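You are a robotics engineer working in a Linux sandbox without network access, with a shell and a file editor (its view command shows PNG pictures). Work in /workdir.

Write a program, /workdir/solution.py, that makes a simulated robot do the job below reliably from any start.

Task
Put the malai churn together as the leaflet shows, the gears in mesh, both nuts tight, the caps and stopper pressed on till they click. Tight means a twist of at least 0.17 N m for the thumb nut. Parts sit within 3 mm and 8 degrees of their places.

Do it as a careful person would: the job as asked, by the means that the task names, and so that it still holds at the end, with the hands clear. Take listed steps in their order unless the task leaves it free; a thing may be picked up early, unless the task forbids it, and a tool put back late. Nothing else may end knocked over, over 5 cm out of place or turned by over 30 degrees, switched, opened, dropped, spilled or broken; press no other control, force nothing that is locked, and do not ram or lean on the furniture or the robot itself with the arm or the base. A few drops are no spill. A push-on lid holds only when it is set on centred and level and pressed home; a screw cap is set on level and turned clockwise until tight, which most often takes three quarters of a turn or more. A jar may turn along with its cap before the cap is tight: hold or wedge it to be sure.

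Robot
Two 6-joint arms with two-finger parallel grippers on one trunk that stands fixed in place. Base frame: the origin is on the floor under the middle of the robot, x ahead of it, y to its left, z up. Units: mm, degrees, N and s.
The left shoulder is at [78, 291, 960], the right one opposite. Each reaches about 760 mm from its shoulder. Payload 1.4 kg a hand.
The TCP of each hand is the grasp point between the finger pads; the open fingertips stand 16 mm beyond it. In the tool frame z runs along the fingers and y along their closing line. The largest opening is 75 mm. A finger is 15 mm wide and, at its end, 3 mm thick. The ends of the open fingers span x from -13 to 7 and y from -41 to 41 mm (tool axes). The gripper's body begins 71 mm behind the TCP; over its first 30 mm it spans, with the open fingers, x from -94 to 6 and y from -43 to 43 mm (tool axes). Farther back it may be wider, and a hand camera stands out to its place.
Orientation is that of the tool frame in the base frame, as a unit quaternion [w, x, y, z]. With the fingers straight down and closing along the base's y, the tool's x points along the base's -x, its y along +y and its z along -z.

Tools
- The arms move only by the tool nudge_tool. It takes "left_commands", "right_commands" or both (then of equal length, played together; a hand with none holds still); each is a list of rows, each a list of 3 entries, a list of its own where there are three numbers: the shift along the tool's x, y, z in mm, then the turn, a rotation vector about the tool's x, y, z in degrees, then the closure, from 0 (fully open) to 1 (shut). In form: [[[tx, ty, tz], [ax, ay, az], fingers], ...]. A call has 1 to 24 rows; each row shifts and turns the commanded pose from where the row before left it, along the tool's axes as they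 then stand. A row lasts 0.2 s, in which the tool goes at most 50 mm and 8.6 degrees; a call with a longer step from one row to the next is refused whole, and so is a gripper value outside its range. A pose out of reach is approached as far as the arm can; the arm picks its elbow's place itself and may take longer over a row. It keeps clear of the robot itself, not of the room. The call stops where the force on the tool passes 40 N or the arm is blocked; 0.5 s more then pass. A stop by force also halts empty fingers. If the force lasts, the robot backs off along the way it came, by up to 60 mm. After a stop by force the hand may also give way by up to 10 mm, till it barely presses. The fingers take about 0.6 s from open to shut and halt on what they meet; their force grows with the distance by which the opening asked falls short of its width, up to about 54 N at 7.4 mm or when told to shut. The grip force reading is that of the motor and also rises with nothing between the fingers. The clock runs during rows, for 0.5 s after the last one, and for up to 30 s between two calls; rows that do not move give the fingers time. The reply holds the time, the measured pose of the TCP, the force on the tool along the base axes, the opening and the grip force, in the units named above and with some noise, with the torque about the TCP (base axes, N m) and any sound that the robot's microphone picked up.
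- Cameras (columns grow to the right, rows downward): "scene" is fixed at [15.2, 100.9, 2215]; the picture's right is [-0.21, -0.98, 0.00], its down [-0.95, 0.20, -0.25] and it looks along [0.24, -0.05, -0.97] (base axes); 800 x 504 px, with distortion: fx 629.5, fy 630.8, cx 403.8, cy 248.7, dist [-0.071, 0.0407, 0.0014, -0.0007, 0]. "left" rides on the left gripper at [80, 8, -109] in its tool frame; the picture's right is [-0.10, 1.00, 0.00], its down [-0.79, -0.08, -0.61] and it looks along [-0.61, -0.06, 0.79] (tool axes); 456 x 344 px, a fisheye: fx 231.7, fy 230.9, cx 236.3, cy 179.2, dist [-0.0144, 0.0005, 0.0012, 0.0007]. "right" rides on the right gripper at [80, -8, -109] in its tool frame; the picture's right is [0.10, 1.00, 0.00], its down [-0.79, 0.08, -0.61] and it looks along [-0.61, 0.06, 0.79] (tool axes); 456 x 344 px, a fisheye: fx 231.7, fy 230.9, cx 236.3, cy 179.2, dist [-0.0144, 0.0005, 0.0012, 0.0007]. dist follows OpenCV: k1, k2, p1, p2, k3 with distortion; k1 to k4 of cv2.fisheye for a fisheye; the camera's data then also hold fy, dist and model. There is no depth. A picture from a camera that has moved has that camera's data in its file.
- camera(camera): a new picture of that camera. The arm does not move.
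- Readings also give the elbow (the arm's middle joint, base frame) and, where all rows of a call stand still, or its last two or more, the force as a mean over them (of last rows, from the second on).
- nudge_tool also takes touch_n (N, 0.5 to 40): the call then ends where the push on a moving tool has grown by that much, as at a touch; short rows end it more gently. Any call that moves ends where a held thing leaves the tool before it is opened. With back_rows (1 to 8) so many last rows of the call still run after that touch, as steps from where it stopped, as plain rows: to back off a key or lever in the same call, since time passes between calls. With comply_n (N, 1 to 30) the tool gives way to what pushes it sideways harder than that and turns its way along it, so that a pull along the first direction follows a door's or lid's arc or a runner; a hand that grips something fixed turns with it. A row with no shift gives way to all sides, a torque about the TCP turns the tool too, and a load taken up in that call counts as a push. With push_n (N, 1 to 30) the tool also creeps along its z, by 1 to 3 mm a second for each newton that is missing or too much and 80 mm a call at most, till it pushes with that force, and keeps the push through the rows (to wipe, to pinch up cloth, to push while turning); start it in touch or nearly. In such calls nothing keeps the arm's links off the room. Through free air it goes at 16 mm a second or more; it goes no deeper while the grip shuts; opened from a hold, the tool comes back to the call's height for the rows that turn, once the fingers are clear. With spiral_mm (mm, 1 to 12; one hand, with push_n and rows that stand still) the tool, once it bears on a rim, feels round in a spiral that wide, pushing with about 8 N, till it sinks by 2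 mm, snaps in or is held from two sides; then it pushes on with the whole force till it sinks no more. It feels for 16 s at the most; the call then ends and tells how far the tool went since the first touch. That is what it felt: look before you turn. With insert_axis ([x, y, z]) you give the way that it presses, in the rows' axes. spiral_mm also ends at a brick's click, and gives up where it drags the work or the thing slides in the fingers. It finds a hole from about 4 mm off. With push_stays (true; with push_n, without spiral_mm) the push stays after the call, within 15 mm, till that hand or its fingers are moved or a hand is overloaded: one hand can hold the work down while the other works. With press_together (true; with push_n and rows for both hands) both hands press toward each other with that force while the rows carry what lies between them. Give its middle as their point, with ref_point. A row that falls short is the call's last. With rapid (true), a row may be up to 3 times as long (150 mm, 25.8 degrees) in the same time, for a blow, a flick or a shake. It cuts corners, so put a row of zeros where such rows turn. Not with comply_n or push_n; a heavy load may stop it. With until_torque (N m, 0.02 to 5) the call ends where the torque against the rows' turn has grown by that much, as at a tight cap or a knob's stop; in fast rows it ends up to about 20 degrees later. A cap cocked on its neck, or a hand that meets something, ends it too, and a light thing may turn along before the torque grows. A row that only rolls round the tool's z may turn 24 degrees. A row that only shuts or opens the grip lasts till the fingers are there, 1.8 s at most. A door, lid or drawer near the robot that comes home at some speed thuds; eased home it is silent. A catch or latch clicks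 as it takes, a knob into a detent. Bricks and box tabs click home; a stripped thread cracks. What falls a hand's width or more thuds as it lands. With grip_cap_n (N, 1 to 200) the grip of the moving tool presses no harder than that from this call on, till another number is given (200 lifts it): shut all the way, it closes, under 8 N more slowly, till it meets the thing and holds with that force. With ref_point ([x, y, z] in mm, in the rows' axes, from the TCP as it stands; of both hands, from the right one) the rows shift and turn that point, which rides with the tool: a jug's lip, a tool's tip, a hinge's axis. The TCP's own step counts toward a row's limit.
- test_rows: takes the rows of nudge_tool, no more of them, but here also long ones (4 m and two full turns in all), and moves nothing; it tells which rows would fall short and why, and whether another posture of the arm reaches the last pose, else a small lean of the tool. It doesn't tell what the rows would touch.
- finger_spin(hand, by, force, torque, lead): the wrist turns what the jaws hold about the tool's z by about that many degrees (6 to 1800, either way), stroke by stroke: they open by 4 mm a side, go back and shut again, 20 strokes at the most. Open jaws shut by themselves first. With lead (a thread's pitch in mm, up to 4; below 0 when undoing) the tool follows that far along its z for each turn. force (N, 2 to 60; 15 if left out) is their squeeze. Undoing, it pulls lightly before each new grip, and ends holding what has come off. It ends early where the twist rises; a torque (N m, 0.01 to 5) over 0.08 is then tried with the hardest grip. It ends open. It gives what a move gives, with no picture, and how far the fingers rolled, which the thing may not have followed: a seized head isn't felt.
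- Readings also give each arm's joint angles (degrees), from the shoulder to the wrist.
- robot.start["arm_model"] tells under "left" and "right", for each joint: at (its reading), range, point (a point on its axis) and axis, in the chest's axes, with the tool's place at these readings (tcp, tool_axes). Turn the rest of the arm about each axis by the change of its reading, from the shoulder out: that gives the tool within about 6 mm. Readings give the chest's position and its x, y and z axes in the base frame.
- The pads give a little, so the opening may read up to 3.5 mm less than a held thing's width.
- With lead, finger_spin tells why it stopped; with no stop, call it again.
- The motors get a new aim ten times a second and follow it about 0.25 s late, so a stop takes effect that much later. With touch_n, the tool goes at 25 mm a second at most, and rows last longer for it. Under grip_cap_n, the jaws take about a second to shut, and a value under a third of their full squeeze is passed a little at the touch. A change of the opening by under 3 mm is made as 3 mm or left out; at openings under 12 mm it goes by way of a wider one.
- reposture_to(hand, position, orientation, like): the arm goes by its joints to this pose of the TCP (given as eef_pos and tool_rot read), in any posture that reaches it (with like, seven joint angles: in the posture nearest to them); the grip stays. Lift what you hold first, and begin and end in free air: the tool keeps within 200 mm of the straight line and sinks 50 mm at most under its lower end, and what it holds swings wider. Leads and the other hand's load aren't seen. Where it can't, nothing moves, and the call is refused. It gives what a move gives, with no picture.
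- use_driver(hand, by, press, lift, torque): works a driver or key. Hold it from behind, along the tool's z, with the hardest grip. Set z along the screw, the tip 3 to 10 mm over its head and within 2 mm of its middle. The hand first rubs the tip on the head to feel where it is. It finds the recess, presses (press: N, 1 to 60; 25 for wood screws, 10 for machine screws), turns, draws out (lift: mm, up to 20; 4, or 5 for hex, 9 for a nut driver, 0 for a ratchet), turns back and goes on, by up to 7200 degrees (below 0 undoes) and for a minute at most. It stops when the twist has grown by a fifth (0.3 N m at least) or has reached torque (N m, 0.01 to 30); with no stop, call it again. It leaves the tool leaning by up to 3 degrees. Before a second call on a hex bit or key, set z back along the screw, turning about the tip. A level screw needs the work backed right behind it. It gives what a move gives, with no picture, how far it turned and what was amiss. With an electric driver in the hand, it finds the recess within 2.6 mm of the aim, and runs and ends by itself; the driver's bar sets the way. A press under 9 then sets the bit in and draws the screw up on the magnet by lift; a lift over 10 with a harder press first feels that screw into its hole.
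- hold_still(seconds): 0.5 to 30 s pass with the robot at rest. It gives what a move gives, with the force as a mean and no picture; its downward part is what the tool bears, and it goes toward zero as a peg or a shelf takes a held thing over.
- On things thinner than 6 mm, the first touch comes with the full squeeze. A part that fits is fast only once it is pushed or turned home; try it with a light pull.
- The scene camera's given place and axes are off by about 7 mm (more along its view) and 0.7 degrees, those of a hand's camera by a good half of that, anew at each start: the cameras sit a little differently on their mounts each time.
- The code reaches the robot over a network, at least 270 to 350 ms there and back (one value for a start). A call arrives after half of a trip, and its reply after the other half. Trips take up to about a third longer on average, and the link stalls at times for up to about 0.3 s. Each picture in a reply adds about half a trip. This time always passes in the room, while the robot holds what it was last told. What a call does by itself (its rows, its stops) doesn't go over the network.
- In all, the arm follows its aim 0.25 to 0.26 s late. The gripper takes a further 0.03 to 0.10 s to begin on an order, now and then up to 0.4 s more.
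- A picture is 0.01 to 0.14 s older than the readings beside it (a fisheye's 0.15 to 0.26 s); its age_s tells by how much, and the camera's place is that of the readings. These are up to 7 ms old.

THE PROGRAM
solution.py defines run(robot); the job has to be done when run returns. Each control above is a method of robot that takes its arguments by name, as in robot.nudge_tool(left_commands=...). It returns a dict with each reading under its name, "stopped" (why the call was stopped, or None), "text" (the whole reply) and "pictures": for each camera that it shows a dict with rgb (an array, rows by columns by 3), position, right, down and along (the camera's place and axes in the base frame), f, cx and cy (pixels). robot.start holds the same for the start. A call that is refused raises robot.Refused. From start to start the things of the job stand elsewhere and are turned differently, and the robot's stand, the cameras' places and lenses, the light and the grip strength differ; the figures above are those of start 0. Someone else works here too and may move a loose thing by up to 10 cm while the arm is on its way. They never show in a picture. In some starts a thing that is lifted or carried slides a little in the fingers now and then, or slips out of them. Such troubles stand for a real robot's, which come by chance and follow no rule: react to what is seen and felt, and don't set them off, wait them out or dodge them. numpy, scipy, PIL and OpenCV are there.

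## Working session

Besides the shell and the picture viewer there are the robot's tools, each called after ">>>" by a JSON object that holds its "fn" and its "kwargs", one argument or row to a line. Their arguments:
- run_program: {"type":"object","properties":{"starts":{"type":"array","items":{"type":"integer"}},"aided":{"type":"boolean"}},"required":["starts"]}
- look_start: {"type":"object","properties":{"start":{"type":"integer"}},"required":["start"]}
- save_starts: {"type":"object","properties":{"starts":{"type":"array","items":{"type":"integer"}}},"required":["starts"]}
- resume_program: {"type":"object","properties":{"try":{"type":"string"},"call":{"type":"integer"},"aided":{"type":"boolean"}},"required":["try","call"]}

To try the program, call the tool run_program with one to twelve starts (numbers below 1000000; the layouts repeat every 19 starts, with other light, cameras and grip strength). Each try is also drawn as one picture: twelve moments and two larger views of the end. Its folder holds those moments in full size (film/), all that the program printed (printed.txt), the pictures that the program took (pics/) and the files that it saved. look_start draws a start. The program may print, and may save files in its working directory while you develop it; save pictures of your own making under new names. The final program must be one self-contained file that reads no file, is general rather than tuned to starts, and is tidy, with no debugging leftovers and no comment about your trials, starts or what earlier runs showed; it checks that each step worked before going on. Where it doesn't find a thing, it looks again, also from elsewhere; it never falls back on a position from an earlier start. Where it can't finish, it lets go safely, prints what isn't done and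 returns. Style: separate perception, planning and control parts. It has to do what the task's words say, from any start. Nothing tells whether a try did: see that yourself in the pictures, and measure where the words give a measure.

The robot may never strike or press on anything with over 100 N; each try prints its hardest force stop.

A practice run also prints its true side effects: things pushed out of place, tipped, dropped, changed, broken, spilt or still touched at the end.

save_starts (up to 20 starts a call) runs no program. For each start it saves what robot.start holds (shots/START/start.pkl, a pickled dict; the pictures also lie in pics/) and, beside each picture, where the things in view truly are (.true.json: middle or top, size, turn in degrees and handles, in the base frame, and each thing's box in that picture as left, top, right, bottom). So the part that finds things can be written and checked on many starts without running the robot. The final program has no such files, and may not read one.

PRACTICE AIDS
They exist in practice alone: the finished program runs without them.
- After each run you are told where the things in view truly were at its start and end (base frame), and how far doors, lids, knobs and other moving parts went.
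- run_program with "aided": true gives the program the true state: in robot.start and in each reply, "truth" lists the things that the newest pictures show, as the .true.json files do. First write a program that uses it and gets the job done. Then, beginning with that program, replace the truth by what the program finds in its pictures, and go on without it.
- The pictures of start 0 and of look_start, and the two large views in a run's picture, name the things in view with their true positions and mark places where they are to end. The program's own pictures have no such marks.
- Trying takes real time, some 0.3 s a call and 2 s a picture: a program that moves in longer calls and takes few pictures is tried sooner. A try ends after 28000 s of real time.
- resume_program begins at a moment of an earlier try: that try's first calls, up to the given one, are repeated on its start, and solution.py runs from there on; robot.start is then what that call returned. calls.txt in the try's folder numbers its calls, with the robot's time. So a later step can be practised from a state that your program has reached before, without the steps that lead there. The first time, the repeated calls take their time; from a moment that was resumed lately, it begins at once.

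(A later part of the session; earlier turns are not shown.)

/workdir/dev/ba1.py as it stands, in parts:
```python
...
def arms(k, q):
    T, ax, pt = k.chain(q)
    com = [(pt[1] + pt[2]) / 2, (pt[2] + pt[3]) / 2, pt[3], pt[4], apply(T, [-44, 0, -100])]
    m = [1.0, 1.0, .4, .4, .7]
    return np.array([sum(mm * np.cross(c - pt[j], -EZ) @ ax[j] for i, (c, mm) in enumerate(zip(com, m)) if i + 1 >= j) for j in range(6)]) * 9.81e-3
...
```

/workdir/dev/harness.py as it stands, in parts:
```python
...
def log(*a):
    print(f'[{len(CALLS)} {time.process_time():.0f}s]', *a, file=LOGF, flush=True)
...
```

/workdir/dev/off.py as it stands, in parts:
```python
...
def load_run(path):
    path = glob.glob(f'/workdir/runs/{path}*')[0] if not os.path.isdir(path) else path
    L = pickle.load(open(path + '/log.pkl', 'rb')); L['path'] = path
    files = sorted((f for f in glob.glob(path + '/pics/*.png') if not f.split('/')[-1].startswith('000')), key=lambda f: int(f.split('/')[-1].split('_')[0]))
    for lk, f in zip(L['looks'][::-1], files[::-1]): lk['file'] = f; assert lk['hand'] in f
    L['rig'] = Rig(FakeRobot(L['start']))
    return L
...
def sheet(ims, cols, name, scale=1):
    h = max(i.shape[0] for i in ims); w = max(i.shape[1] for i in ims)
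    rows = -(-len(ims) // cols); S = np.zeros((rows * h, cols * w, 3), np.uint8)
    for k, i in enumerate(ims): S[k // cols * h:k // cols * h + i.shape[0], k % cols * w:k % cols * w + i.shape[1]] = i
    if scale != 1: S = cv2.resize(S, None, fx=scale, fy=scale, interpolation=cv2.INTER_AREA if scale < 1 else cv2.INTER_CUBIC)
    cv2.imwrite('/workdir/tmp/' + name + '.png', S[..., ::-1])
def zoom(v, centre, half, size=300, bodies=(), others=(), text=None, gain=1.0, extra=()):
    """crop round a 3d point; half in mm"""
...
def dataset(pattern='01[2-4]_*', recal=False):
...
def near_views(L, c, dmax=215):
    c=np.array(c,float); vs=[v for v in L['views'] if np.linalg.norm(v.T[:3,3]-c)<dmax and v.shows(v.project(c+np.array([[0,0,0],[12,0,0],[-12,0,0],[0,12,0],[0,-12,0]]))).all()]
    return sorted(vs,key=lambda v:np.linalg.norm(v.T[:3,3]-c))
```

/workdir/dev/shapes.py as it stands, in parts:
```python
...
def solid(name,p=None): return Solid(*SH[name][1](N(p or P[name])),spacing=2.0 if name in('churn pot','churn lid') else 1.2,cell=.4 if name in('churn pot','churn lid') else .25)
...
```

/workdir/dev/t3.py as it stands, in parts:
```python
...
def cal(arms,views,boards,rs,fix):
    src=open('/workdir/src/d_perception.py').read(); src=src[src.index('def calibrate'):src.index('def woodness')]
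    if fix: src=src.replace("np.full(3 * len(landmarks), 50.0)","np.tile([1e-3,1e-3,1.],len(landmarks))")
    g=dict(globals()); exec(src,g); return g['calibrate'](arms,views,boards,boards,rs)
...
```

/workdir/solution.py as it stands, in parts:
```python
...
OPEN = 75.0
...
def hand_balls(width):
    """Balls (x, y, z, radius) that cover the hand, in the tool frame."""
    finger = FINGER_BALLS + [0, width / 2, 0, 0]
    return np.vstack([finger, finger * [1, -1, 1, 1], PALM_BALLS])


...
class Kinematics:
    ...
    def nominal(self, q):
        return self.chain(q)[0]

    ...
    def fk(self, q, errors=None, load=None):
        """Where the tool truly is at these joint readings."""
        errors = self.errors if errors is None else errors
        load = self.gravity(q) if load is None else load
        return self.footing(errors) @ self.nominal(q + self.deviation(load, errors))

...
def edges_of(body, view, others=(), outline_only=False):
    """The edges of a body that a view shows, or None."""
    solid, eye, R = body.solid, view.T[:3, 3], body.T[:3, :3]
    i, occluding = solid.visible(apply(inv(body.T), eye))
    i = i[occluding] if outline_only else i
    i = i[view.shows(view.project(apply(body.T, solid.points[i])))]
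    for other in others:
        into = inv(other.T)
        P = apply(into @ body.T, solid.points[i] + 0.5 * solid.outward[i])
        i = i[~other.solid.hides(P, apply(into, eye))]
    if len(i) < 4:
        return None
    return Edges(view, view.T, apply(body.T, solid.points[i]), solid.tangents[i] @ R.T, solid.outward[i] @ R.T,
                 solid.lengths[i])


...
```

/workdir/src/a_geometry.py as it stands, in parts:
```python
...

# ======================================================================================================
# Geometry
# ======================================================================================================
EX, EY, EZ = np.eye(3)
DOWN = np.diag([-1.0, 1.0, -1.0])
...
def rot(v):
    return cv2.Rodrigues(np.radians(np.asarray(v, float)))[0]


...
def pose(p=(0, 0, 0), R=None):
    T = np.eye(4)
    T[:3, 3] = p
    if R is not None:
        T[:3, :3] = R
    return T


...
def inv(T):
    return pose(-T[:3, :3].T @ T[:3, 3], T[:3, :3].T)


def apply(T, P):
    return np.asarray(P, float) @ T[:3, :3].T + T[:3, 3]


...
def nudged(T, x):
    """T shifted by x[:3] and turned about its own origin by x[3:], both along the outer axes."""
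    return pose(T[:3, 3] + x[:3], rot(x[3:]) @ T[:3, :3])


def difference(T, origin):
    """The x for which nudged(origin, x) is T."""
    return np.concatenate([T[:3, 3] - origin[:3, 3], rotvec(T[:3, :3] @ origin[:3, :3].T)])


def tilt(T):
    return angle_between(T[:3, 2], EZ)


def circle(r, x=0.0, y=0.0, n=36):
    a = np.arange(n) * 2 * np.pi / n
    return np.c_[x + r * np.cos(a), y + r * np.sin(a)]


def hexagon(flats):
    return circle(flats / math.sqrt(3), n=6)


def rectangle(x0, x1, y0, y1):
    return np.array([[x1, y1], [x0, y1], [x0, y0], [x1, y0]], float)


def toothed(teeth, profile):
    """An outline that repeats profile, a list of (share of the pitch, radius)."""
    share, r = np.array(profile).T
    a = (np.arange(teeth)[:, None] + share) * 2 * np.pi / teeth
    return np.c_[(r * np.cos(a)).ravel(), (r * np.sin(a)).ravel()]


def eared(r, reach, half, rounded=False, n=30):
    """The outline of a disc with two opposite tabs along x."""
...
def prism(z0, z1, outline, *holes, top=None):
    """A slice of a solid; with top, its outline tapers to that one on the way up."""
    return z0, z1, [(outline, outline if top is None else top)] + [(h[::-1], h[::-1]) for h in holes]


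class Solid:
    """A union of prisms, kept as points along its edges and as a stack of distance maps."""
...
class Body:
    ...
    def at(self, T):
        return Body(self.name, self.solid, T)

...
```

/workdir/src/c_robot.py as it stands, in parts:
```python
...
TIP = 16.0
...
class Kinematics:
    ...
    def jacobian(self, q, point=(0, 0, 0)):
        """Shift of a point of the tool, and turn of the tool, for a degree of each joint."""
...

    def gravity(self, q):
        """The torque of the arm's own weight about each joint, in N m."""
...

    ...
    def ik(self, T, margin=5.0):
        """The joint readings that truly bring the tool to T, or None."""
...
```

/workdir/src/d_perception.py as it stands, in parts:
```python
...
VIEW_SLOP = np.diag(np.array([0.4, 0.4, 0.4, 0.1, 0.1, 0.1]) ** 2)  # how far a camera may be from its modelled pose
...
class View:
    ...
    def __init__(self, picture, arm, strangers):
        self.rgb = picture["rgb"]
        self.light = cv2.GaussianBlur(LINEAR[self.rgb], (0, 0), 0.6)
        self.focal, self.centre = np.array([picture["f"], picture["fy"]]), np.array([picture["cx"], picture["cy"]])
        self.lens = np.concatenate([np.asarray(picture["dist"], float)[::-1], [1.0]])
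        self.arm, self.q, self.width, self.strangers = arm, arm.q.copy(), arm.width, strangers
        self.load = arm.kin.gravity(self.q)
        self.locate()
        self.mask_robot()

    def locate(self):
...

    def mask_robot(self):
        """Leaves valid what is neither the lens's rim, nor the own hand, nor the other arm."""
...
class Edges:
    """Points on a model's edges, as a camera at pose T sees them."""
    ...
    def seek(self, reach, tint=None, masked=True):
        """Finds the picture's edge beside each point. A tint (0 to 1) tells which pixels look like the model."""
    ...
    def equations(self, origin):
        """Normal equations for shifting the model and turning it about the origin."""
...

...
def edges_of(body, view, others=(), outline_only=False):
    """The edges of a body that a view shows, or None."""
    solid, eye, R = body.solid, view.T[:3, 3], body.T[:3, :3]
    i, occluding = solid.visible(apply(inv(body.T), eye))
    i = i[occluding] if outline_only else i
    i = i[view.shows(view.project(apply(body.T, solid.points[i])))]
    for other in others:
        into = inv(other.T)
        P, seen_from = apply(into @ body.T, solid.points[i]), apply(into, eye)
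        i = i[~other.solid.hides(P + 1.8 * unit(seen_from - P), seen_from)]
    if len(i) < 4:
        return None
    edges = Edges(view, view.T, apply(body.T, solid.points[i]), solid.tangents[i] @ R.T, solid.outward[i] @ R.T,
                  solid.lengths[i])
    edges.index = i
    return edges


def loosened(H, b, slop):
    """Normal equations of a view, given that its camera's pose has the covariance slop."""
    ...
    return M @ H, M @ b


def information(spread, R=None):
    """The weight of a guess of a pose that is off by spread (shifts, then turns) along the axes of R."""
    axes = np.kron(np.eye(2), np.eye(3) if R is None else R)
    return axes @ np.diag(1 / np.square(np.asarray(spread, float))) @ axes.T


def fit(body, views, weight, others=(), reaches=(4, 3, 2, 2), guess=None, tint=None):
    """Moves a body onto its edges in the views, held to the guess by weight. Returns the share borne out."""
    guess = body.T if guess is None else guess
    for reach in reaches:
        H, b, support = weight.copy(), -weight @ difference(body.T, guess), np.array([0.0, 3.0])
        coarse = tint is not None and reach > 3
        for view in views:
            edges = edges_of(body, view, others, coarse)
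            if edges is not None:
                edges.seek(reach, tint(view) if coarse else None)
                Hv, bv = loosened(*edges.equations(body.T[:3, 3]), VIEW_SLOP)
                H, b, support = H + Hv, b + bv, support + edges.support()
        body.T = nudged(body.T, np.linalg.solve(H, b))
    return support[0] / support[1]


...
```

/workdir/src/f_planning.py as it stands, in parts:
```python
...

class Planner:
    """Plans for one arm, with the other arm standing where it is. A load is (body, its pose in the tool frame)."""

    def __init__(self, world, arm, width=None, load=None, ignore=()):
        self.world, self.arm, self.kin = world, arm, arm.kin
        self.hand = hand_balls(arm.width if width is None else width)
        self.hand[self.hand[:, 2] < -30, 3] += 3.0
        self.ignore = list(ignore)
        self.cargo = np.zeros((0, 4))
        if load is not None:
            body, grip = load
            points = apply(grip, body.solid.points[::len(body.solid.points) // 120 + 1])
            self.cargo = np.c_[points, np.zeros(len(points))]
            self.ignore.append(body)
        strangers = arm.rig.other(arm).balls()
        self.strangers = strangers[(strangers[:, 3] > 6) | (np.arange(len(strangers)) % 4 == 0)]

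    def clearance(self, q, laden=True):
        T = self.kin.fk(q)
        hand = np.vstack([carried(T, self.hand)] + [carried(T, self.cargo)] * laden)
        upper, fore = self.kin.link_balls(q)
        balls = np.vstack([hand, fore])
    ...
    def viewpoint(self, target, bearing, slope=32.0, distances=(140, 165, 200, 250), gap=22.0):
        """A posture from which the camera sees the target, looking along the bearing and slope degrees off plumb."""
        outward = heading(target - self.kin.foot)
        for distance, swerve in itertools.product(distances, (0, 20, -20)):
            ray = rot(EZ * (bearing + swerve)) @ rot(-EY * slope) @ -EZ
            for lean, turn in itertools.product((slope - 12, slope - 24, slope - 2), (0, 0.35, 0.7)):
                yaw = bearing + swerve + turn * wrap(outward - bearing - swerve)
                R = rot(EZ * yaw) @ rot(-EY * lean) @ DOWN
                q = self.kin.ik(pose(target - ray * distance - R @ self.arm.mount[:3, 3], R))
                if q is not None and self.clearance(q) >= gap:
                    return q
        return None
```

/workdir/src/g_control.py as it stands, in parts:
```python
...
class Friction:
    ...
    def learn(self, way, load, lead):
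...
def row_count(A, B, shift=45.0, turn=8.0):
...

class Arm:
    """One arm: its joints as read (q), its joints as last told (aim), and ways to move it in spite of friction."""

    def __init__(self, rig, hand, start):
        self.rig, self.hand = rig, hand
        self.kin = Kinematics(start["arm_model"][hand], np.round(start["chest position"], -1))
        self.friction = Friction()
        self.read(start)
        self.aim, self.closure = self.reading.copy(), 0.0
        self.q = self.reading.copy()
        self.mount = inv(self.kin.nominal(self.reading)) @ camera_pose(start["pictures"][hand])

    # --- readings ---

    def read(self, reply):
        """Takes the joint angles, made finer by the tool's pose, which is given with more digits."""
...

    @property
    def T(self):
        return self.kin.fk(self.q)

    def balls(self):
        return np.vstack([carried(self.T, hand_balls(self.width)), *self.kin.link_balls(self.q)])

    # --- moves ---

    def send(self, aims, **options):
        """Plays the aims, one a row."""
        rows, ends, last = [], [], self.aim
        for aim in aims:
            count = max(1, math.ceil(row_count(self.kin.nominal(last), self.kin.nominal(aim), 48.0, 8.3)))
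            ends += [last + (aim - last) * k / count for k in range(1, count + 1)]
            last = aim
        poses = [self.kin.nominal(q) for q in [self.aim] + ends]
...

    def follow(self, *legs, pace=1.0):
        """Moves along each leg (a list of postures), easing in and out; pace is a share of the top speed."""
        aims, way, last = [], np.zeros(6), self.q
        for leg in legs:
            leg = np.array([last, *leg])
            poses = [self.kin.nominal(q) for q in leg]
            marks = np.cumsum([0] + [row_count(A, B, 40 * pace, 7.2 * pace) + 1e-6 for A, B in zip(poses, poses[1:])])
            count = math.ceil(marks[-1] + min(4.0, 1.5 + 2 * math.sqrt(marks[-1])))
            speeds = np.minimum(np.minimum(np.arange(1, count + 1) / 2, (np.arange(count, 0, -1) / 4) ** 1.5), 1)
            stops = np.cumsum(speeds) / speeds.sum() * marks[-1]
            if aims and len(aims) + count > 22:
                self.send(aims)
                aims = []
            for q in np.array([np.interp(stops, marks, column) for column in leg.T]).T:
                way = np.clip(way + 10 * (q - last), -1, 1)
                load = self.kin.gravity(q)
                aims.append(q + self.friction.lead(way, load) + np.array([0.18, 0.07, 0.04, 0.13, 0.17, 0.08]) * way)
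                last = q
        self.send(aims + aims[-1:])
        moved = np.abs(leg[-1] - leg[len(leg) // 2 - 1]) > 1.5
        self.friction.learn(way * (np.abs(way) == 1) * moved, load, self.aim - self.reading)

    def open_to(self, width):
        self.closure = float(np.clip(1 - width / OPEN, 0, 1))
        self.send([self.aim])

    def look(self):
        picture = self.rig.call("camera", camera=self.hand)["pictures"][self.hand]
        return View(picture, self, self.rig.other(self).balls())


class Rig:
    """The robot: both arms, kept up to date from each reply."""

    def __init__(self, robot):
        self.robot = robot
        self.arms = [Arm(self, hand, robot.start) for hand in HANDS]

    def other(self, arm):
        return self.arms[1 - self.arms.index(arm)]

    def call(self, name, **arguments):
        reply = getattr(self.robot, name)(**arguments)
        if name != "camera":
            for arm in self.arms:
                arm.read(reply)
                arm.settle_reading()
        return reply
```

View /workdir/start0/pics/000_scene.png

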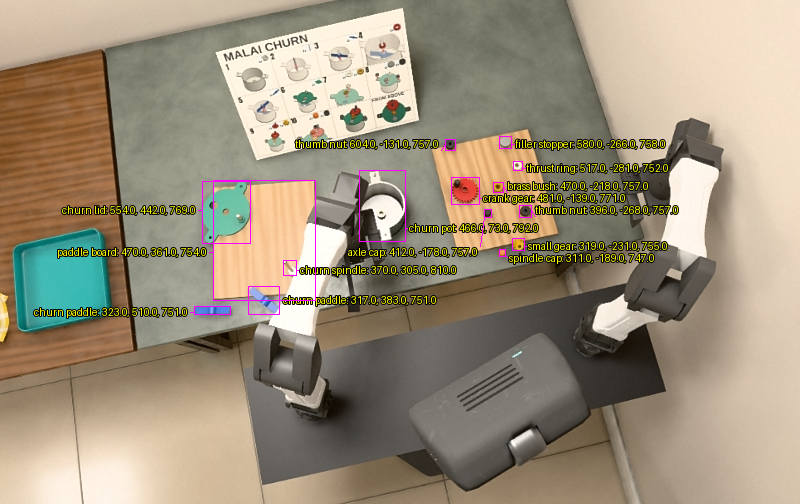

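```bash
cd /workdir && python3 - <<'E'
import json,glob
ab={'churn pot':'pot','churn spindle':'spi','churn paddle':'pad','paddle spacer':'spa','churn lid':'lid','brass bush':'bush','small gear':'sg','thrust ring':'ring','crank gear':'crank','axle cap':'acap','spindle cap':'scap','filler stopper':'stop','thumb nut':'nut'}
for n in range(19):
    d=json.load(open(f'/workdir/shots/{n}/pics/000_scene.true.json'))
    d=d if isinstance(d,list) else d['things']
    print(n,' '.join(f"{ab[t['name']]}({t['centre'][0]:.0f},{t['centre'][1]:.0f}"+(f",y{t['yaw']:.0f}" if t['name']=='churn pot' else '')+(f",T{t['tilt']:.0f}" if t['tilt']>2 else '')+')' for t in d if t['name'] in ab))
E
```

```text
0 pot(466,73,y178) spi(370,305) pad(317,383,T90) pad(323,510,T90) spa(464,241) lid(554,442) bush(470,-218) sg(319,-231,T39) ring(517,-281) crank(481,-139) acap(412,-178) scap(311,-189) stop(580,-266) nut(396,-268) nut(604,-131)
1 pot(385,-15,y-114) spi(328,205) pad(342,365) pad(259,358) spa(354,239) lid(574,319,T8) bush(392,-272) sg(314,-392) ring(271,-330,T36) crank(487,-255) acap(582,-225,T180) scap(474,-311) stop(409,-332) nut(528,-388) nut(329,-334)
2 pot(310,119,y151) spi(278,287) pad(216,385,T12) pad(427,275) spa(219,444) lid(513,422,T8) bush(344,-254) sg(216,-140,T27) ring(509,-127,T53) crank(412,-156) acap(316,-147) scap(531,-262,T180) stop(271,-270) nut(502,-225) nut(459,-293)
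3 pot(486,119,y-28) spi(373,361) pad(300,459,T90) pad(438,575,T90) spa(334,276) lid(553,343) bush(469,-152) sg(421,-65) ring(423,-177) crank(317,-130,T15) acap(600,-102) scap(387,-182) stop(391,-241) nut(389,-140) nut(601,-250)
4 pot(396,43,y-43) spi(337,266) pad(262,431,T90) pad(347,431) spa(422,455) lid(494,337) bush(405,-334) sg(410,-198) ring(474,-279) crank(549,-227) acap(263,-317) scap(382,-257) stop(322,-334) nut(313,-215) nut(419,-291)
5 pot(430,27,y164) spi(346,256) pad(320,395) pad(547,405) spa(259,240) lid(528,243) bush(257,-195,T90) sg(258,-293,T39) ring(436,-252) crank(467,-204) acap(365,-222) scap(308,-215) stop(312,-317) nut(445,-333) nut(559,-315,T90)
6 pot(398,57,y-7) spi(323,270) pad(293,471,T12) pad(278,393) spa(249,247,T180) lid(455,418) bush(264,-157) sg(397,-185) ring(372,-182) crank(467,-177) acap(352,-245) scap(353,-285) stop(260,-297,T36) nut(469,-297) nut(321,-188)
7 pot(456,-51,y19) spi(305,169) pad(280,241) pad(456,123) spa(361,198) lid(543,294,T7) bush(343,-412) sg(264,-391) ring(407,-424) crank(341,-274) acap(444,-344) scap(374,-364) stop(437,-287) nut(543,-269) nut(508,-316)
8 pot(393,57,y23) spi(315,278) pad(282,313) pad(386,376) spa(620,115,T180) lid(529,327) bush(261,-318,T90) sg(357,-302) ring(363,-180) crank(457,-244) acap(386,-355) scap(523,-206) stop(561,-304,T51) nut(275,-244) nut(534,-243)
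9 pot(431,4,y35) spi(391,237) pad(331,175) pad(447,223) spa(308,386) lid(621,363,T9) bush(570,-274) sg(473,-194) ring(435,-354) crank(590,-173) acap(313,-164,T88) scap(312,-222) stop(420,-244) nut(359,-350) nut(437,-306)
10 pot(379,-3,y5) spi(277,250) pad(429,424) pad(194,294,T90) spa(265,189,T44) lid(395,245) bush(378,-203) sg(221,-293) ring(383,-300) crank(460,-202) acap(400,-347) scap(506,-293,T180) stop(370,-255) nut(232,-355) nut(297,-334)
11 pot(479,50,y143) spi(439,337) pad(369,268,T90) pad(446,476) spa(616,334) lid(606,448) bush(506,-133) sg(431,-230) ring(417,-205) crank(588,-163) acap(648,-209) scap(510,-208) stop(398,-153) nut(633,-297) nut(462,-289)
12 pot(363,14,y-145) spi(249,200) pad(211,266) pad(302,308) spa(269,415,T180) lid(493,318,T8) bush(397,-363) sg(455,-311) ring(213,-369) crank(490,-229) acap(399,-307) scap(235,-281) stop(344,-286) nut(278,-312) nut(493,-369)
13 pot(490,30,y-22) spi(398,278) pad(389,436) pad(460,355) spa(497,232) lid(580,430) bush(541,-198) sg(459,-326) ring(475,-239) crank(635,-189) acap(377,-276,T180) scap(472,-191) stop(561,-272) nut(408,-232) nut(658,-329)
14 pot(463,107,y-148) spi(398,322) pad(335,429,T16) pad(357,269) spa(512,286) lid(610,431) bush(423,-179) sg(542,-262) ring(452,-304) crank(318,-188,T14) acap(572,-137) scap(527,-130) stop(467,-193) nut(432,-247) nut(588,-217)
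15 pot(427,-53,y-175) spi(327,150) pad(388,157) pad(257,315) spa(258,222) lid(390,356,T9) bush(262,-311) sg(402,-447) ring(345,-369) crank(454,-335) acap(236,-433,T88) scap(288,-395) stop(544,-317) nut(268,-366,T90) nut(527,-371)
16 pot(474,25,y17) spi(377,250) pad(510,174,T9) pad(329,307) spa(344,464) lid(548,401) bush(447,-234) sg(600,-204) ring(532,-227) crank(309,-294,T12) acap(554,-308) scap(449,-316) stop(495,-286) nut(401,-304) nut(593,-267)
17 pot(251,104,y-125) spi(243,377) pad(188,441) pad(233,560) spa(323,348) lid(388,530) bush(298,-166) sg(331,-107) ring(245,-77) crank(411,-132) acap(418,-215) scap(167,-162) stop(305,-216) nut(257,-145) nut(456,-250)
18 pot(329,-29,y-48) spi(267,169) pad(355,346) pad(193,159,T90) spa(523,152) lid(412,201) bush(271,-226) sg(508,-236) ring(234,-285,T55) crank(506,-338) acap(422,-260) scap(246,-343) stop(297,-395) nut(335,-341) nut(286,-349)
```

```bash
cd /workdir && cat tmp/shapes.json | head -c 3000; echo; cat dev/s1.py | head -30; cat > dev/v1.py <<'E'
exec(open('/workdir/dev/off.py').read())
D=dataset()
names=['paddle spacer','brass bush','small gear','thrust ring','axle cap','spindle cap','filler stopper','thumb nut','churn paddle','crank gear']
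ims=[]
for L in D[:12:2]:
    for n in names:
        t=[t for t in L['parts'] if t['name']==n][0]
        vs=near_views(L,t['centre'],260)
        ims.append(zoom(vs[0],np.array(t['centre']),max(20,max(t['size'])*.6),110) if vs else np.zeros((110,110,3),np.uint8))
sheet(ims,10,'v1')
E
python3 dev/v1.py
```

```text
{"paddle spacer": {"ro": 9.821324179420964, "ri": 5.571264472487534, "h": 8.12535136313868}, "brass bush": {"rs": 8.353634515144526, "zs": 6.280160851646489, "ro": 11.774629729100893, "h": 13.962085470353838, "ri": 5.5466252222224925}, "small gear": {"tip": 14.248240596770422, "mid": 13.07425766458186, "root": 9.441921696843789, "a": 0.04, "b": 0.1348922900725706, "c": 0.33, "zt": 10.207673087580025, "rh": 9.216938901046507, "h": 18.22558757680609, "fl": 8.714480287335416}, "thrust ring": {"ro": 11.33981050352464, "ri": 5.537895483623368, "h": 4.114068484474654}, "axle cap": {"ro": 9.141696371417195, "ri": 5.0, "zb": 11.0, "zc": 11.605000753602829, "rt": 6.319813417997756, "h": 15.391338243854095}, "spindle cap": {"ro": 7.928365020365315, "ri": 5.334132967128248, "zb": 11.0, "zc": 11.980965428119912, "rt": 5.1525753596257875, "h": 15.485712968616967}, "filler stopper": {"rs": 10, "zs": 6, "ro": 12.891582241107601, "h": 16.157921581813607}, "thumb nut": {"rs": 7.9528105632471755, "zs": 4.337253255120375, "ro": 12.63057441487794, "h": 15.291878615354218, "ri": 4.05403388946905}, "churn paddle": {"ro": 10.919095631528519, "h": 18.74114522627083, "L": 44.97549740896592, "t": 1.7415332675313981, "z0": 0.42134338119462056, "z1": 18.249100932952455, "fl": 8.769149729860892}, "churn lid": {"r": 59.286192064199284, "t": 6.483851964437489, "reach": 86.41427923271839, "half": 13.11933162444814, "re": 3.701323311353961, "xe": 73.24814278228469, "rc": 8.424052765805984, "rf":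 10.42627677307542, "yf": 36.10764506150922, "ya": 44.142180720349124, "rb": 9.133369725614939, "zb": 11.583789741911648, "ra": 4.883852149840948, "zc": 35.55127100889534, "rt": 3.7935768394582747, "h": 37.500086670118506}, "crank gear": {"tip": 33.68886955024741, "mid": 31.869517872541753, "root": 28.23113776968761, "a": 0.030696803427233778, "b": 0.1640250024946335, "c": 0.30132086583568873, "zt": 9.159750282309261, "rh": 8.817012341339394, "zh": 12.84304470449834, "ri": 5.696919988965943, "xh": 22.68948529428743, "rk": 7.403937029972097, "zk": 38.16855701672525, "rt": 5.095571263393599, "h": 42.34461226293409}, "churn spindle": {"rp": 4, "z0": 19, "z1": 23, "rc": 9, "fl": 8, "zc": 117, "ft": 5.5, "h": 120}, "holder": {"r": 11.968854816137156, "z": 18.222308188410633, "z0": 21, "z1": 24.659945665835036, "rc": 8.860063909504806, "fl": 8.09032237784495, "zc": 117.75065147256767, "ft": 5.060128217009833, "h": 120.73852279881683, "rp": 4}, "churn pot": {"R": 56.151798559113665, "zf": -0.5557976658833611, "ro": 58.48550917235762, "ri": 55.23027526355851, "h": 83.90350955805252, "zl": 83.5, "reach": 84.61494053917865, "half": 11.535207699637178, "rs": 2.453467405184344, "xs": 73.68039764261948, "top": 102.40732973138049, "rk": 10.852040278010904, "rb": 4.785073949761502, "zk": 23.68939368303106}}
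exec(open('/workdir/dev/shapes.py').read())
D=dataset(); OUT={}; FIX={'churn pot':['zl'],'filler stopper':['rs','zs'],'small gear':['a','c'],'holder':['rp','z0']}
for name in (sys.argv[1:] or SH):
    S=solid(name); insts=[]; big=S.radius>50
    yaws={'small gear':[90],'churn paddle':[0],'churn lid':[0,180],'crank gear':[0,180],'holder':[30],'churn pot':[0]}.get(name,[0])
    for L in D:
        for t in L['parts']:
            if t['name']!=name.replace('holder','churn spindle') or t.get('tilt',0)>1: continue
            c=np.array(t['centre']); z=750 if t['foot_top_z'][0]>745 else 740
            vs=near_views(L,c,330 if big else 230)[:6]
            if len(vs)<2: continue
            W=information([3,3,.4,.3,.3,20]); best=[]
            for y in yaws:
                G=upright([c[0],c[1],z],t['yaw']+y); B=Body(name,S,G); s=fit(B,vs,W,L['boards'],(5,3,3,2,2) if len(yaws)<9 else (3,2,2)); best.append((s,y,B))
            s,y,B=max(best,key=lambda b:b[0])
            print(L['n'],'%.2f'%s,y,(B.T[:2,3]-c[:2]).round(1),round(wrap(heading(B.T[:3,0])-t['yaw'])),end=' | ')
            if s>.2: insts.append(dict(body=B,views=vs,weight=W,guess=upright([*B.T[:2,3],z],heading(B.T[:3,0])),others=L['boards']))
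    print(); shape_fit(name,insts,FIX.get(name,())); OUT[name]=insts
ims=[]
for name,insts in OUT.items():
    for I in insts[1:3]:
        B=I['body']; v=min(I['views'],key=lambda v:np.linalg.norm(v.T[:3,3]-B.middle)+2*max(0,100-v.project(B.middle)[1]))
        ims.append(zoom(v,B.middle,B.solid.radius*1.1,260,[B],I['others'],gain=1.3))
sheet(ims,6,'a')
```

View /workdir/tmp/v1.png

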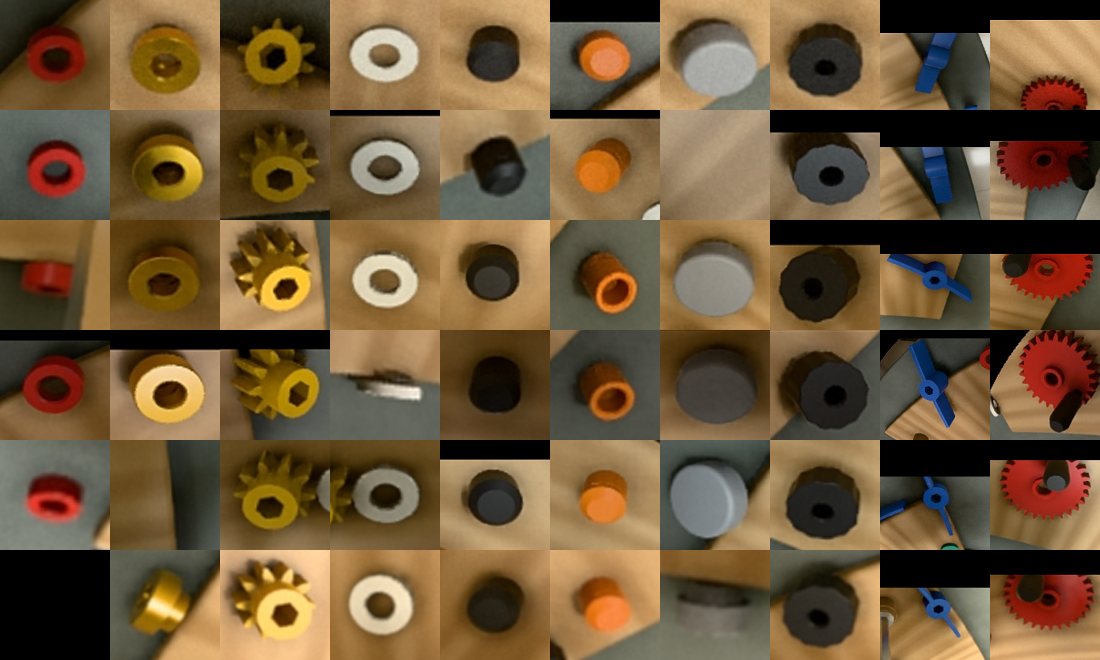

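```bash
cd /workdir && cat > src/b_things.py <<'E'
# ======================================================================================================
# Models: the things
# ======================================================================================================

TABLE = 740.0
BOARD_TOP = 750.0
SLAB = Solid(prism(845, 897, rectangle(-80, 164, -428, 428)), spacing=20, cell=2)
BOARD = Solid(prism(0, 9.8, rectangle(-139.1, 139.1, -124.1, 124.1)), spacing=4, cell=1)
LEAFLET = Solid(*[prism(z, z + 45, rectangle(0.3 * z - 5, 200, -220, 220)) for z in range(0, 270, 45)], spacing=30, cell=3)

STUD, AXLE, FILLER, HANDLE = 73.2, 44.1, -36.1, 22.7  # distances from the middle of pot, lid or crank gear
SOCKET_TOP, RIM, STUD_TOP = 26.8, 86.6, 104.3
COLLAR, SPINDLE_TOP = 20.5, 120.5
LID_TOP, BOSS_TOP, AXLE_TOP = 6.3, 11.5, 37.3


def gear(teeth, *flank):
    """A gear's outline; flank lists (share of the pitch, radius) from a tooth's tip to its root."""
    return toothed(teeth, [(-share, r) for share, r in flank[::-1]] + list(flank))


def pin(z0, z1, z2, r, tip, x=0.0, y=0.0):
    return prism(z0, z1, circle(r, x, y, 24)), prism(z1, z2, circle(r, x, y, 24), top=circle(tip, x, y, 24))


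def cap(r, tip):
    return Solid(prism(0, 11.6, circle(r), circle(5.2)), prism(11.6, 15.1, circle(r), top=circle(tip)))


SOLIDS = {
    "pot": Solid(prism(0, 2.8, circle(56.3, n=72)), prism(2.8, 85, circle(56.3, n=72), circle(54.5, n=72)),
                 prism(85, RIM, eared(58.2, 84.1, 11.3), circle(54.7, n=72)),
                 prism(RIM, STUD_TOP, circle(2.5, STUD, n=16)), prism(RIM, STUD_TOP, circle(2.5, -STUD, n=16)),
                 prism(2.8, SOCKET_TOP, circle(10.8), circle(4.8, n=24)), spacing=2.0, cell=0.4),
    "holder": Solid(prism(0, 18.3, circle(12), circle(4.8, n=24))),
    "spindle": Solid(prism(0, COLLAR, circle(4, n=24)), prism(COLLAR, 24.7, circle(8.9)), prism(24.7, 117.7, hexagon(8.1)),
                     prism(117.7, SPINDLE_TOP, hexagon(8.1), top=hexagon(5.1))),
    "paddle": Solid(prism(0, 18.3, circle(10.9), hexagon(8.75)), prism(0, 18.3, rectangle(8, 45, -1.75, 1.75)),
                    prism(0, 18.3, rectangle(-45, -8, -1.75, 1.75))),
    "spacer": Solid(prism(0, 8, circle(9.85), circle(5.55))),
    "lid": Solid(prism(0, LID_TOP, eared(59.3, 86.4, 13.1, True), circle(3.7, STUD, n=16), circle(3.7, -STUD, n=16),
                       circle(8.4), circle(10.4, 0, FILLER)), prism(LID_TOP, BOSS_TOP, circle(9.1, 0, AXLE)),
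                 *pin(BOSS_TOP, 35.3, AXLE_TOP, 4.9, 3.8, y=AXLE), spacing=2.0, cell=0.4),
    "ring": Solid(prism(0, 4, circle(11.35), circle(5.55))),
    "bush": Solid(prism(0, 6.2, circle(8), circle(5.55)), prism(6.2, 13.9, circle(11.8), circle(5.55))),
    "stopper": Solid(prism(0, 6, circle(10)), prism(6, 15.8, circle(13))),
    "nut": Solid(prism(0, 4.3, circle(7.5), circle(4)), prism(4.3, 15.1, circle(12.55), circle(4))),
    "crank": Solid(prism(0, 9.1, gear(26, (0.03, 33.7), (0.16, 31.85), (0.3, 28.25)), circle(5.65)),
                   prism(9.1, 12.7, circle(8.8), circle(5.65)), *pin(9.1, 38, 42.1, 7.4, 5.1, y=HANDLE)),
    "gear": Solid(prism(0, 10.1, gear(10, (0.04, 14.25), (0.13, 13.07), (0.33, 9.4)), hexagon(8.7)),
                  prism(10.1, 18.1, circle(9.2), hexagon(8.7))),
    "spindle cap": cap(7.95, 5.2),
    "axle cap": cap(9.1, 6.3),
}


class Hold:
    """How a part is held from above: round the upright line through at, with the fingertips at the height tips."""

    def __init__(self, width, tips, slack=(1.0, 2.0), at=(0, 0), yaws=range(0, 360, 15)):
        self.width, self.tips, self.slack, self.at, self.yaws = width, tips, slack, at, yaws

    def grip(self, yaw):
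        """The tool's pose in the part's frame."""
        return pose([*self.at, self.tips + TIP], rot(EZ * yaw) @ DOWN)


HOLDS = {
    "spindle": Hold(8.1, 88.0, (4, 4), yaws=range(0, 360, 60)),
    "paddle": Hold(21.8, 7.0, (3, 3), yaws=(0, 180, 15, -15, 165, 195, 30, -30, 150, 210)),
    "spacer": Hold(19.7, 1.0),
    "lid": Hold(9.8, 15.0, (2, 2), at=(0, AXLE), yaws=(0, 180, 15, -15, 165, 195, 30, -30, 150, 210)),
    "ring": Hold(22.7, 0.0, (1, 0.7)),
    "bush": Hold(23.6, 8.0, (1.2, 1.7)),
    "stopper": Hold(26.0, 8.5, (1.7, 2.0)),
    "nut": Hold(25.1, 5.0, (2.5, 2.5)),
    "crank": Hold(14.8, 18.0, (2.5, 3), at=(0, HANDLE)),
    "gear": Hold(18.4, 11.5, (1.5, 1.5)),
    "spindle cap": Hold(15.9, 3.5, (2, 2)),
    "axle cap": Hold(18.2, 3.5, (2, 2)),
}


E
python3 - <<'E'
import re
p='/workdir/src/d_perception.py'; s=open(p).read()
old=s[s.index('def fit(body, views'):s.index('# ======================================================================================================\n# Perception: where the cameras')]
new='''def fit(body, views, weight, others=(), reaches=(4, 3, 2, 2), guess=None, tint=None, riders=(), slop=VIEW_SLOP):
    """Moves a body onto its edges in the views, held to the guess by weight. Returns the share borne out.

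    Others may hide the body. Riders move with it, and their edges count too."""
    guess, group = body.T if guess is None else guess, [body, *riders]
    for reach in reaches:
        H, b, support = weight.copy(), -weight @ difference(body.T, guess), np.array([0.0, 3.0])
        coarse = tint is not None and reach > 3
        for view in views:
            Hv, bv = np.zeros((6, 6)), np.zeros(6)
            for member in group:
                edges = edges_of(member, view, [o for o in (*others, *view.cargo) if o.solid is not member.solid or o is not member and o not in view.cargo], coarse)
                if edges is not None:
                    Hm, bm = edges.seek(reach, tint(view) if coarse else None).equations(body.T[:3, 3])
                    Hv, bv, support = Hv + Hm, bv + bm, support + edges.support()
            Hv, bv = loosened(Hv, bv, slop)
            H, b = H + Hv, b + bv
        move(group, nudged(body.T, np.linalg.solve(H, b)) @ inv(body.T))
    return support[0] / support[1]


'''
new=new.replace("[o for o in (*others, *view.cargo) if o.solid is not member.solid or o is not member and o not in view.cargo]","[o for o in others if o is not member] + view.cargo")
s=s.replace(old,new)
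s=s.replace("""        self.load = arm.kin.gravity(self.q)
        self.locate()""","""        self.load = arm.kin.gravity(self.q)
        self.cargo = []  # what the hand held at the time, where it then was
        self.locate()""")
s=s.replace("    edges = Edges(view, view.T, apply(body.T, solid.points[i]), solid.tangents[i] @ R.T, solid.outward[i] @ R.T,\n                  solid.lengths[i])\n    edges.index = i\n    return edges","    return Edges(view, view.T, apply(body.T, solid.points[i]), solid.tangents[i] @ R.T, solid.outward[i] @ R.T,\n                 solid.lengths[i])")
open(p,'w').write(s)
p='/workdir/src/a_geometry.py'; s=open(p).read()
s=s.rstrip()+'''


def move(things, T):
    for thing in things:
        thing.T = T @ thing.T


'''
open(p,'w').write(s)
E
grep -n "TIP" src/*.py | head -4; python3 - <<'E'
exec(open('/workdir/dev/off.py').read())
L=load_run('012_start4'); k=L['rig'].arms[0].kin
print(k.points,k.axes,k.limits)
q=k.ik(pose([380,40,880],rot(EZ*-39)@DOWN)); print(q); print(k.jacobian(q)); print(k.gravity(q))
print(L['calls'][3][2]['text'][:1500])
E
```

```text
src/b_things.py:65:        return pose([*self.at, self.tips + TIP], rot(EZ * yaw) @ DOWN)
src/c_robot.py:9:TIP = 16.0
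src/c_robot.py:20:    balls, z = [], TIP - 1.3
[[  60.    300.    919.1 ]
 [  80.04  300.01  960.  ]
 [  79.97  300.02 1223.96]
 [ 325.01  300.01 1284.02]
 [ 364.46  300.08 1210.02]
 [ 325.01  300.03 1174.7 ]] [[ 0.  0. -1.]
 [-0.  1.  0.]
 [-0.  1. -0.]
 [-0.  1.  0.]
 [ 1.  0. -0.]
 [ 0. -0.  1.]] [[-148.  173.]
 [ -88.  118.]
 [   2.  175.]
 [ -88.   88.]
 [   2.  178.]
 [-118.  118.]]
[38.68 45.27 64.75 70.4  89.4  -0.33]
[[-4.52 -1.11 -3.64 -3.27  1.81 -0.48]
 [-5.6   0.89  2.92  2.62  2.27 -0.6 ]
 [-0.   -6.85 -3.58  0.8  -0.03  0.01]
 [ 0.    0.62  0.62  0.62  0.78  0.01]
 [ 0.    0.78  0.78  0.78 -0.62  0.  ]
 [-1.    0.    0.    0.   -0.01  1.  ]]
[ 0.   10.58  5.07  0.15  0.01 -0.  ]
clock: 8.8
left_eef_pos: [333.0, 297.8, 955.4]
left_tool_rot: [0.082, -0.002, 0.997, -0.001]
left_ft_force: [0.6, 1.5, 2.7]
left_mean force: [0.28, 1.59, 2.89]
left_wrist_torque: [-0.07, 0.09, -0.1]
left_width: 20.1
left_finger_force: 0.0
left_joint angles: [0.4, 1.3, 0.0, 108.0, 61.3, 90.0, 0.6]
left_elbow: [86.2, 300.1, 1224.0]
right_eef_pos: [261.3, -335.9, 999.0]
right_tool_rot: [-0.004, 0.086, 0.996, -0.004]
right_ft_force: [4.6, 0.2, 1.6]
right_mean force: [4.93, 0.48, 2.11]
right_wrist_torque: [0.1, -0.11, -0.04]
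right_width: 75.1
right_finger_force: 0.0
right_joint angles: [-9.7, -4.8, 0.0, 104.9, 80.2, 90.5, 0.2]
right_elbow: [57.9, -300.1, 1223.2]
left joints allow a turn about the tool's z of: [120.0, -120.0]
chest position: [0.1, -0.1, 959.8]
chest axes: [[1.0, 0.0, 0.0], [0.0, 1.0, 0.0], [0.0, 0.0, 1.0]]
```

```bash
cd /workdir && python3 - <<'E'
p='/workdir/src/d_perception.py'; s=open(p).read()
s=s.replace("""        self.load = arm.kin.gravity(self.q)
        self.cargo = []  # what the hand held at the time, where it then was
        self.locate()
        self.mask_robot()

    def locate(self):
        self.tool = self.arm.kin.fk(self.q, load=self.load)
        self.T = self.tool @ self.arm.mount
""","""        self.held, self.torques = arm.held, arm.kin.gravity(self.q)
        self.locate()
        self.mask_robot()

    def locate(self):
        self.T = self.arm.kin.fk(self.q, load=self.torques) @ self.arm.mount

    @property
    def tool(self):
        return self.T @ inv(self.arm.mount)
""")
s=s.replace("""        for view in views:
            Hv, bv = np.zeros((6, 6)), np.zeros(6)
            for member in group:
                edges = edges_of(member, view, [o for o in others if o is not member] + view.cargo, coarse)
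""","""        for view in views:
            Hv, bv = np.zeros((6, 6)), np.zeros(6)
            cargo = [view.held.body_at(view.tool)] if view.held and view.held.body is not body else []
            for member in group:
                edges = edges_of(member, view, [o for o in others if o is not member] + cargo, coarse)
""")
old=s[s.index('def information('):s.index('def fit(body')]
s=s.replace(old,'''def information(spread, R=None, lever=(0, 0, 0)):
    """The weight of a guess of a pose that is off by spread: shifts, then turns, along the axes of R.

    The turns are about the point at lever from the pose's origin."""
    A = np.eye(6)
    A[:3, 3:] = np.radians(np.cross(np.eye(3), lever)).T
    A = np.kron(np.eye(2), np.eye(3) if R is None else R.T) @ A / np.asarray(spread, float)[:, None]
    return A.T @ A


''')
open(p,'w').write(s)

p='/workdir/src/a_geometry.py'; s=open(p).read()
s=s.replace('''def move(things, T):''','''class Held:
    """A body in a hand, at the pose T in the tool frame."""

    def __init__(self, body, T):
        self.body, self.T = body, T

    def body_at(self, tool):
        return self.body.at(tool @ self.T)


def move(things, T):''')
open(p,'w').write(s)

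p='/workdir/src/f_planning.py'; s=open(p).read()
old=s[s.index('class Planner:'):s.index('        strangers = arm.rig.other')]
s=s.replace(old,'''class Planner:
    """Plans for one arm, with the other arm standing where it is."""

    def __init__(self, world, arm, width=None, held=None, ignore=()):
        self.world, self.arm, self.kin = world, arm, arm.kin
        self.hand = hand_balls(arm.width if width is None else width)
        self.hand[self.hand[:, 2] < -30, 3] += 3.0
        self.ignore, self.cargo, held = list(ignore), np.zeros((0, 4)), held or arm.held
        if held:
            points = held.body.solid.points
            points = apply(held.T, points[::len(points) // 120 + 1])
            self.cargo = np.c_[points, np.zeros(len(points))]
            self.ignore.append(held.body)
''')
s=s.replace("for lean, turn in itertools.product((slope - 12, slope - 24, slope - 2), (0, 0.35, 0.7)):","for lean, turn in itertools.product((slope - 22, slope - 32, slope - 12), (0, 0.35, 0.7)):")
open(p,'w').write(s)

p='/workdir/src/g_control.py'; s=open(p).read()
s=s.replace('''    """One arm: its joints as read (q), its joints as last told (aim), and ways to move it in spite of friction."""

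''','''    """One arm: its joints as read (q), its joints as last told (aim), and ways to move it in spite of friction."""

    STIFFNESS = np.radians([34.0, 35.0, 35.0, 4.66, 4.87, 4.34])  # N m a degree
    WINDUP = np.array([0.18, 0.07, 0.04, 0.13, 0.17, 0.08])  # how far a moving link trails its motor

''')
s=s.replace('''        self.q = self.reading.copy()
        self.mount''','''        self.q, self.way = self.reading.copy(), np.zeros(6)
        self.held, self.burden = None, 0.0
        self.breakaway = np.array([1.7, 1.7, 1.2])
        self.mount''')
s=s.replace('''    # --- moves ---
''','''    def strain_for(self, q, force):
        """How far the aim must lead the joints for the TCP to exert a force."""
        return np.degrees(self.kin.jacobian(q)[:3].T @ force) / 1000 / self.STIFFNESS

    def lead(self, q, way):
        return self.friction.lead(way, self.kin.gravity(q)) + self.strain_for(q, EZ * self.burden)

    # --- moves ---
''')
old=s[s.index("        aims, way, last = [], np.zeros(6), self.q"):s.index("    def look(self):")]
new='''        aims, way, last = [], np.zeros(6), self.q
        for leg in legs:
            leg = np.array([last, *leg])
            poses = [self.kin.nominal(q) for q in leg]
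            marks = np.cumsum([0] + [row_count(A, B, 40 * pace, 7.2 * pace) + 1e-6 for A, B in zip(poses, poses[1:])])
            count = math.ceil(marks[-1] + min(4.0, 1.5 + 2 * math.sqrt(marks[-1])))
            speeds = np.minimum(np.minimum(np.arange(1, count + 1) / 2, (np.arange(count, 0, -1) / 4) ** 1.5), 1)
            stops = np.cumsum(speeds) / speeds.sum() * marks[-1]
            if aims and len(aims) + count > 22:
                self.send(aims)
                aims = []
            for q in np.array([np.interp(stops, marks, column) for column in leg.T]).T:
                way = np.clip(way + 10 * (q - last), -1, 1)
                aims.append(q + self.lead(q, way) + self.WINDUP * way)
                last = q
        self.way = way
        self.send(aims + aims[-1:])
        if free and not self.held:
            moved = np.abs(leg[-1] - leg[len(leg) // 2 - 1]) > 1.5
            self.friction.learn(way * (np.abs(way) == 1) * moved, self.kin.gravity(last), self.aim - self.reading)

    def resting_aim(self):
        """An aim under which no joint creeps: the wrist slack, the other joints half strained."""
        return self.reading + self.lead(self.q, self.way * [0.55, 0.5, 0.5, 0, 0, 0])

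    def relax(self):
        self.send([self.resting_aim()])

    def trim(self, point, goal, turn=None, within=0.35):
        """Taps the wrist till a point of the tool is plumb over the goal and the tool has turned by turn degrees."""
        start = self.T
        for _ in range(7):
            T = self.T
            left = 0.0 if turn is None else turn - difference(T, start)[5]
            miss = (goal - apply(T, point))[:2]
            if np.linalg.norm(miss) < within and abs(left) < 0.4:
                return True
            J = self.kin.jacobian(self.q, point)[[0, 1, 5], 3:]
            steps = np.linalg.solve(J, [*miss, left])
            way = np.sign(steps) * (np.abs(steps) * np.maximum(np.linalg.norm(J[:2], axis=0), 0.5) > 0.5 * within)
            rest, before = self.resting_aim(), self.q
            tap = way * (self.breakaway + np.minimum(np.abs(steps), 1.5) / 0.45)
            self.send([rest + [0, 0, 0, *tap], rest + [0, 0, 0, *(way * np.abs(steps) / 2)]])
            done = (self.q - before)[3:]
            log('   trim', miss, steps, done, (self.q - before)[:3], self.breakaway)  #D
            self.breakaway += np.clip(way * (steps - done), -0.3, 0.3) * (np.abs(steps) < 0.8)
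        return False

    def drift(self, point):
        """How a point of the tool goes for each millimetre of a dip."""
        way = self.kin.jacobian(self.q, point)[:3, 1]
        return way / -way[2]

    def dip(self, depth, point=(0, 0, 0)):
        """Lowers the tool by the shoulder alone, which keeps what has been trimmed. Returns how far it sank."""
        height = apply(self.T, point)[2]
        self.way[1] = 1.0
        rest, aim = self.resting_aim(), self.resting_aim()
        aim[1] = self.reading[1] + self.lead(self.q, self.way)[1] - depth / self.kin.jacobian(self.q, point)[2, 1]
        count = 2 + math.ceil(depth / 3)
        self.send([rest + (aim - rest) * (1 - (1 - k / count) ** 1.6) for k in range(1, count + 1)])
        return height - apply(self.T, point)[2]

    def press(self, force, point=(0, 0, 0)):
        """Presses down with a force that grows in steps, and eases off again."""
        rest = self.reading + self.lead(self.q, np.zeros(6))
        strain = self.strain_for(self.q, -EZ * force) + self.friction.lead(np.array([0, 1, 1, 0, 0, 0]), self.kin.gravity(self.q))
        self.send([rest + strain * k / 8 for k in range(1, 9)] + [rest + strain] * 2)
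        log('   press', force, self.force, self.T[:3, 3], tilt(self.T), self.rig.text[-150:])  #D
        self.way = np.zeros(6)
        aim, rest = self.aim, self.resting_aim()
        self.send([aim + (rest - aim) * k / 4 for k in range(1, 5)])

    def open_to(self, width):
        self.closure = float(np.clip(1 - width / OPEN, 0, 1))
        self.send([self.aim])

'''
s=s.replace(old,new).replace("def follow(self, *legs, pace=1.0):","def follow(self, *legs, pace=1.0, free=True):")
s=s.replace("""        if name != "camera":
""","""        if name != "camera":
            self.text = reply["text"]
""")
open(p,'w').write(s)
E
cat > build.sh <<'E'
#!/bin/sh
# build.sh -> final program;  build.sh dev/x.py [more] -> dev program with harness
cd /workdir
if [ -z "$1" ]; then cat src/*.py | grep -v '#D$' > solution.py; else cat src/*.py "$@" dev/harness.py > solution.py; fi
python3 -m py_compile solution.py
E
sed -i 's/^for f in sorted(glob.glob(.\/workdir\/src/def log(*a): print(*a)\n&/' dev/off.py; head -5 dev/off.py
python3 - <<'E'
exec(open('/workdir/dev/off.py').read())
import collections
for p in ('013_start7','012_start4'):
    L=load_run(p)
    print([ (t['name'],t['centre'],t['yaw'],t.get('tilt')) for t in L['start']['truth']][:3])
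E
```

```text
"""offline loader: exec src, give fake arms and views from a logged run"""
import glob, pickle, sys, os, time, json
def log(*a): print(*a)
for f in sorted(glob.glob('/workdir/src/*.py')): exec(compile(open(f).read(), f, 'exec'))
np.set_printoptions(precision=2, suppress=True, linewidth=190)
[('churn pot', [456.0, -51.0, 792.0], 19.0, 0), ('churn spindle', [305.0, 169.0, 810.0], -92.0, 0), ('churn paddle', [280.0, 241.0, 759.0], -26.0, 0)]
[('churn pot', [396.0, 43.0, 792.0], -43.0, 0), ('churn spindle', [337.0, 266.0, 810.0], -90.0, 0), ('churn paddle', [262.0, 431.0, 751.0], 116.0, 90)]
```

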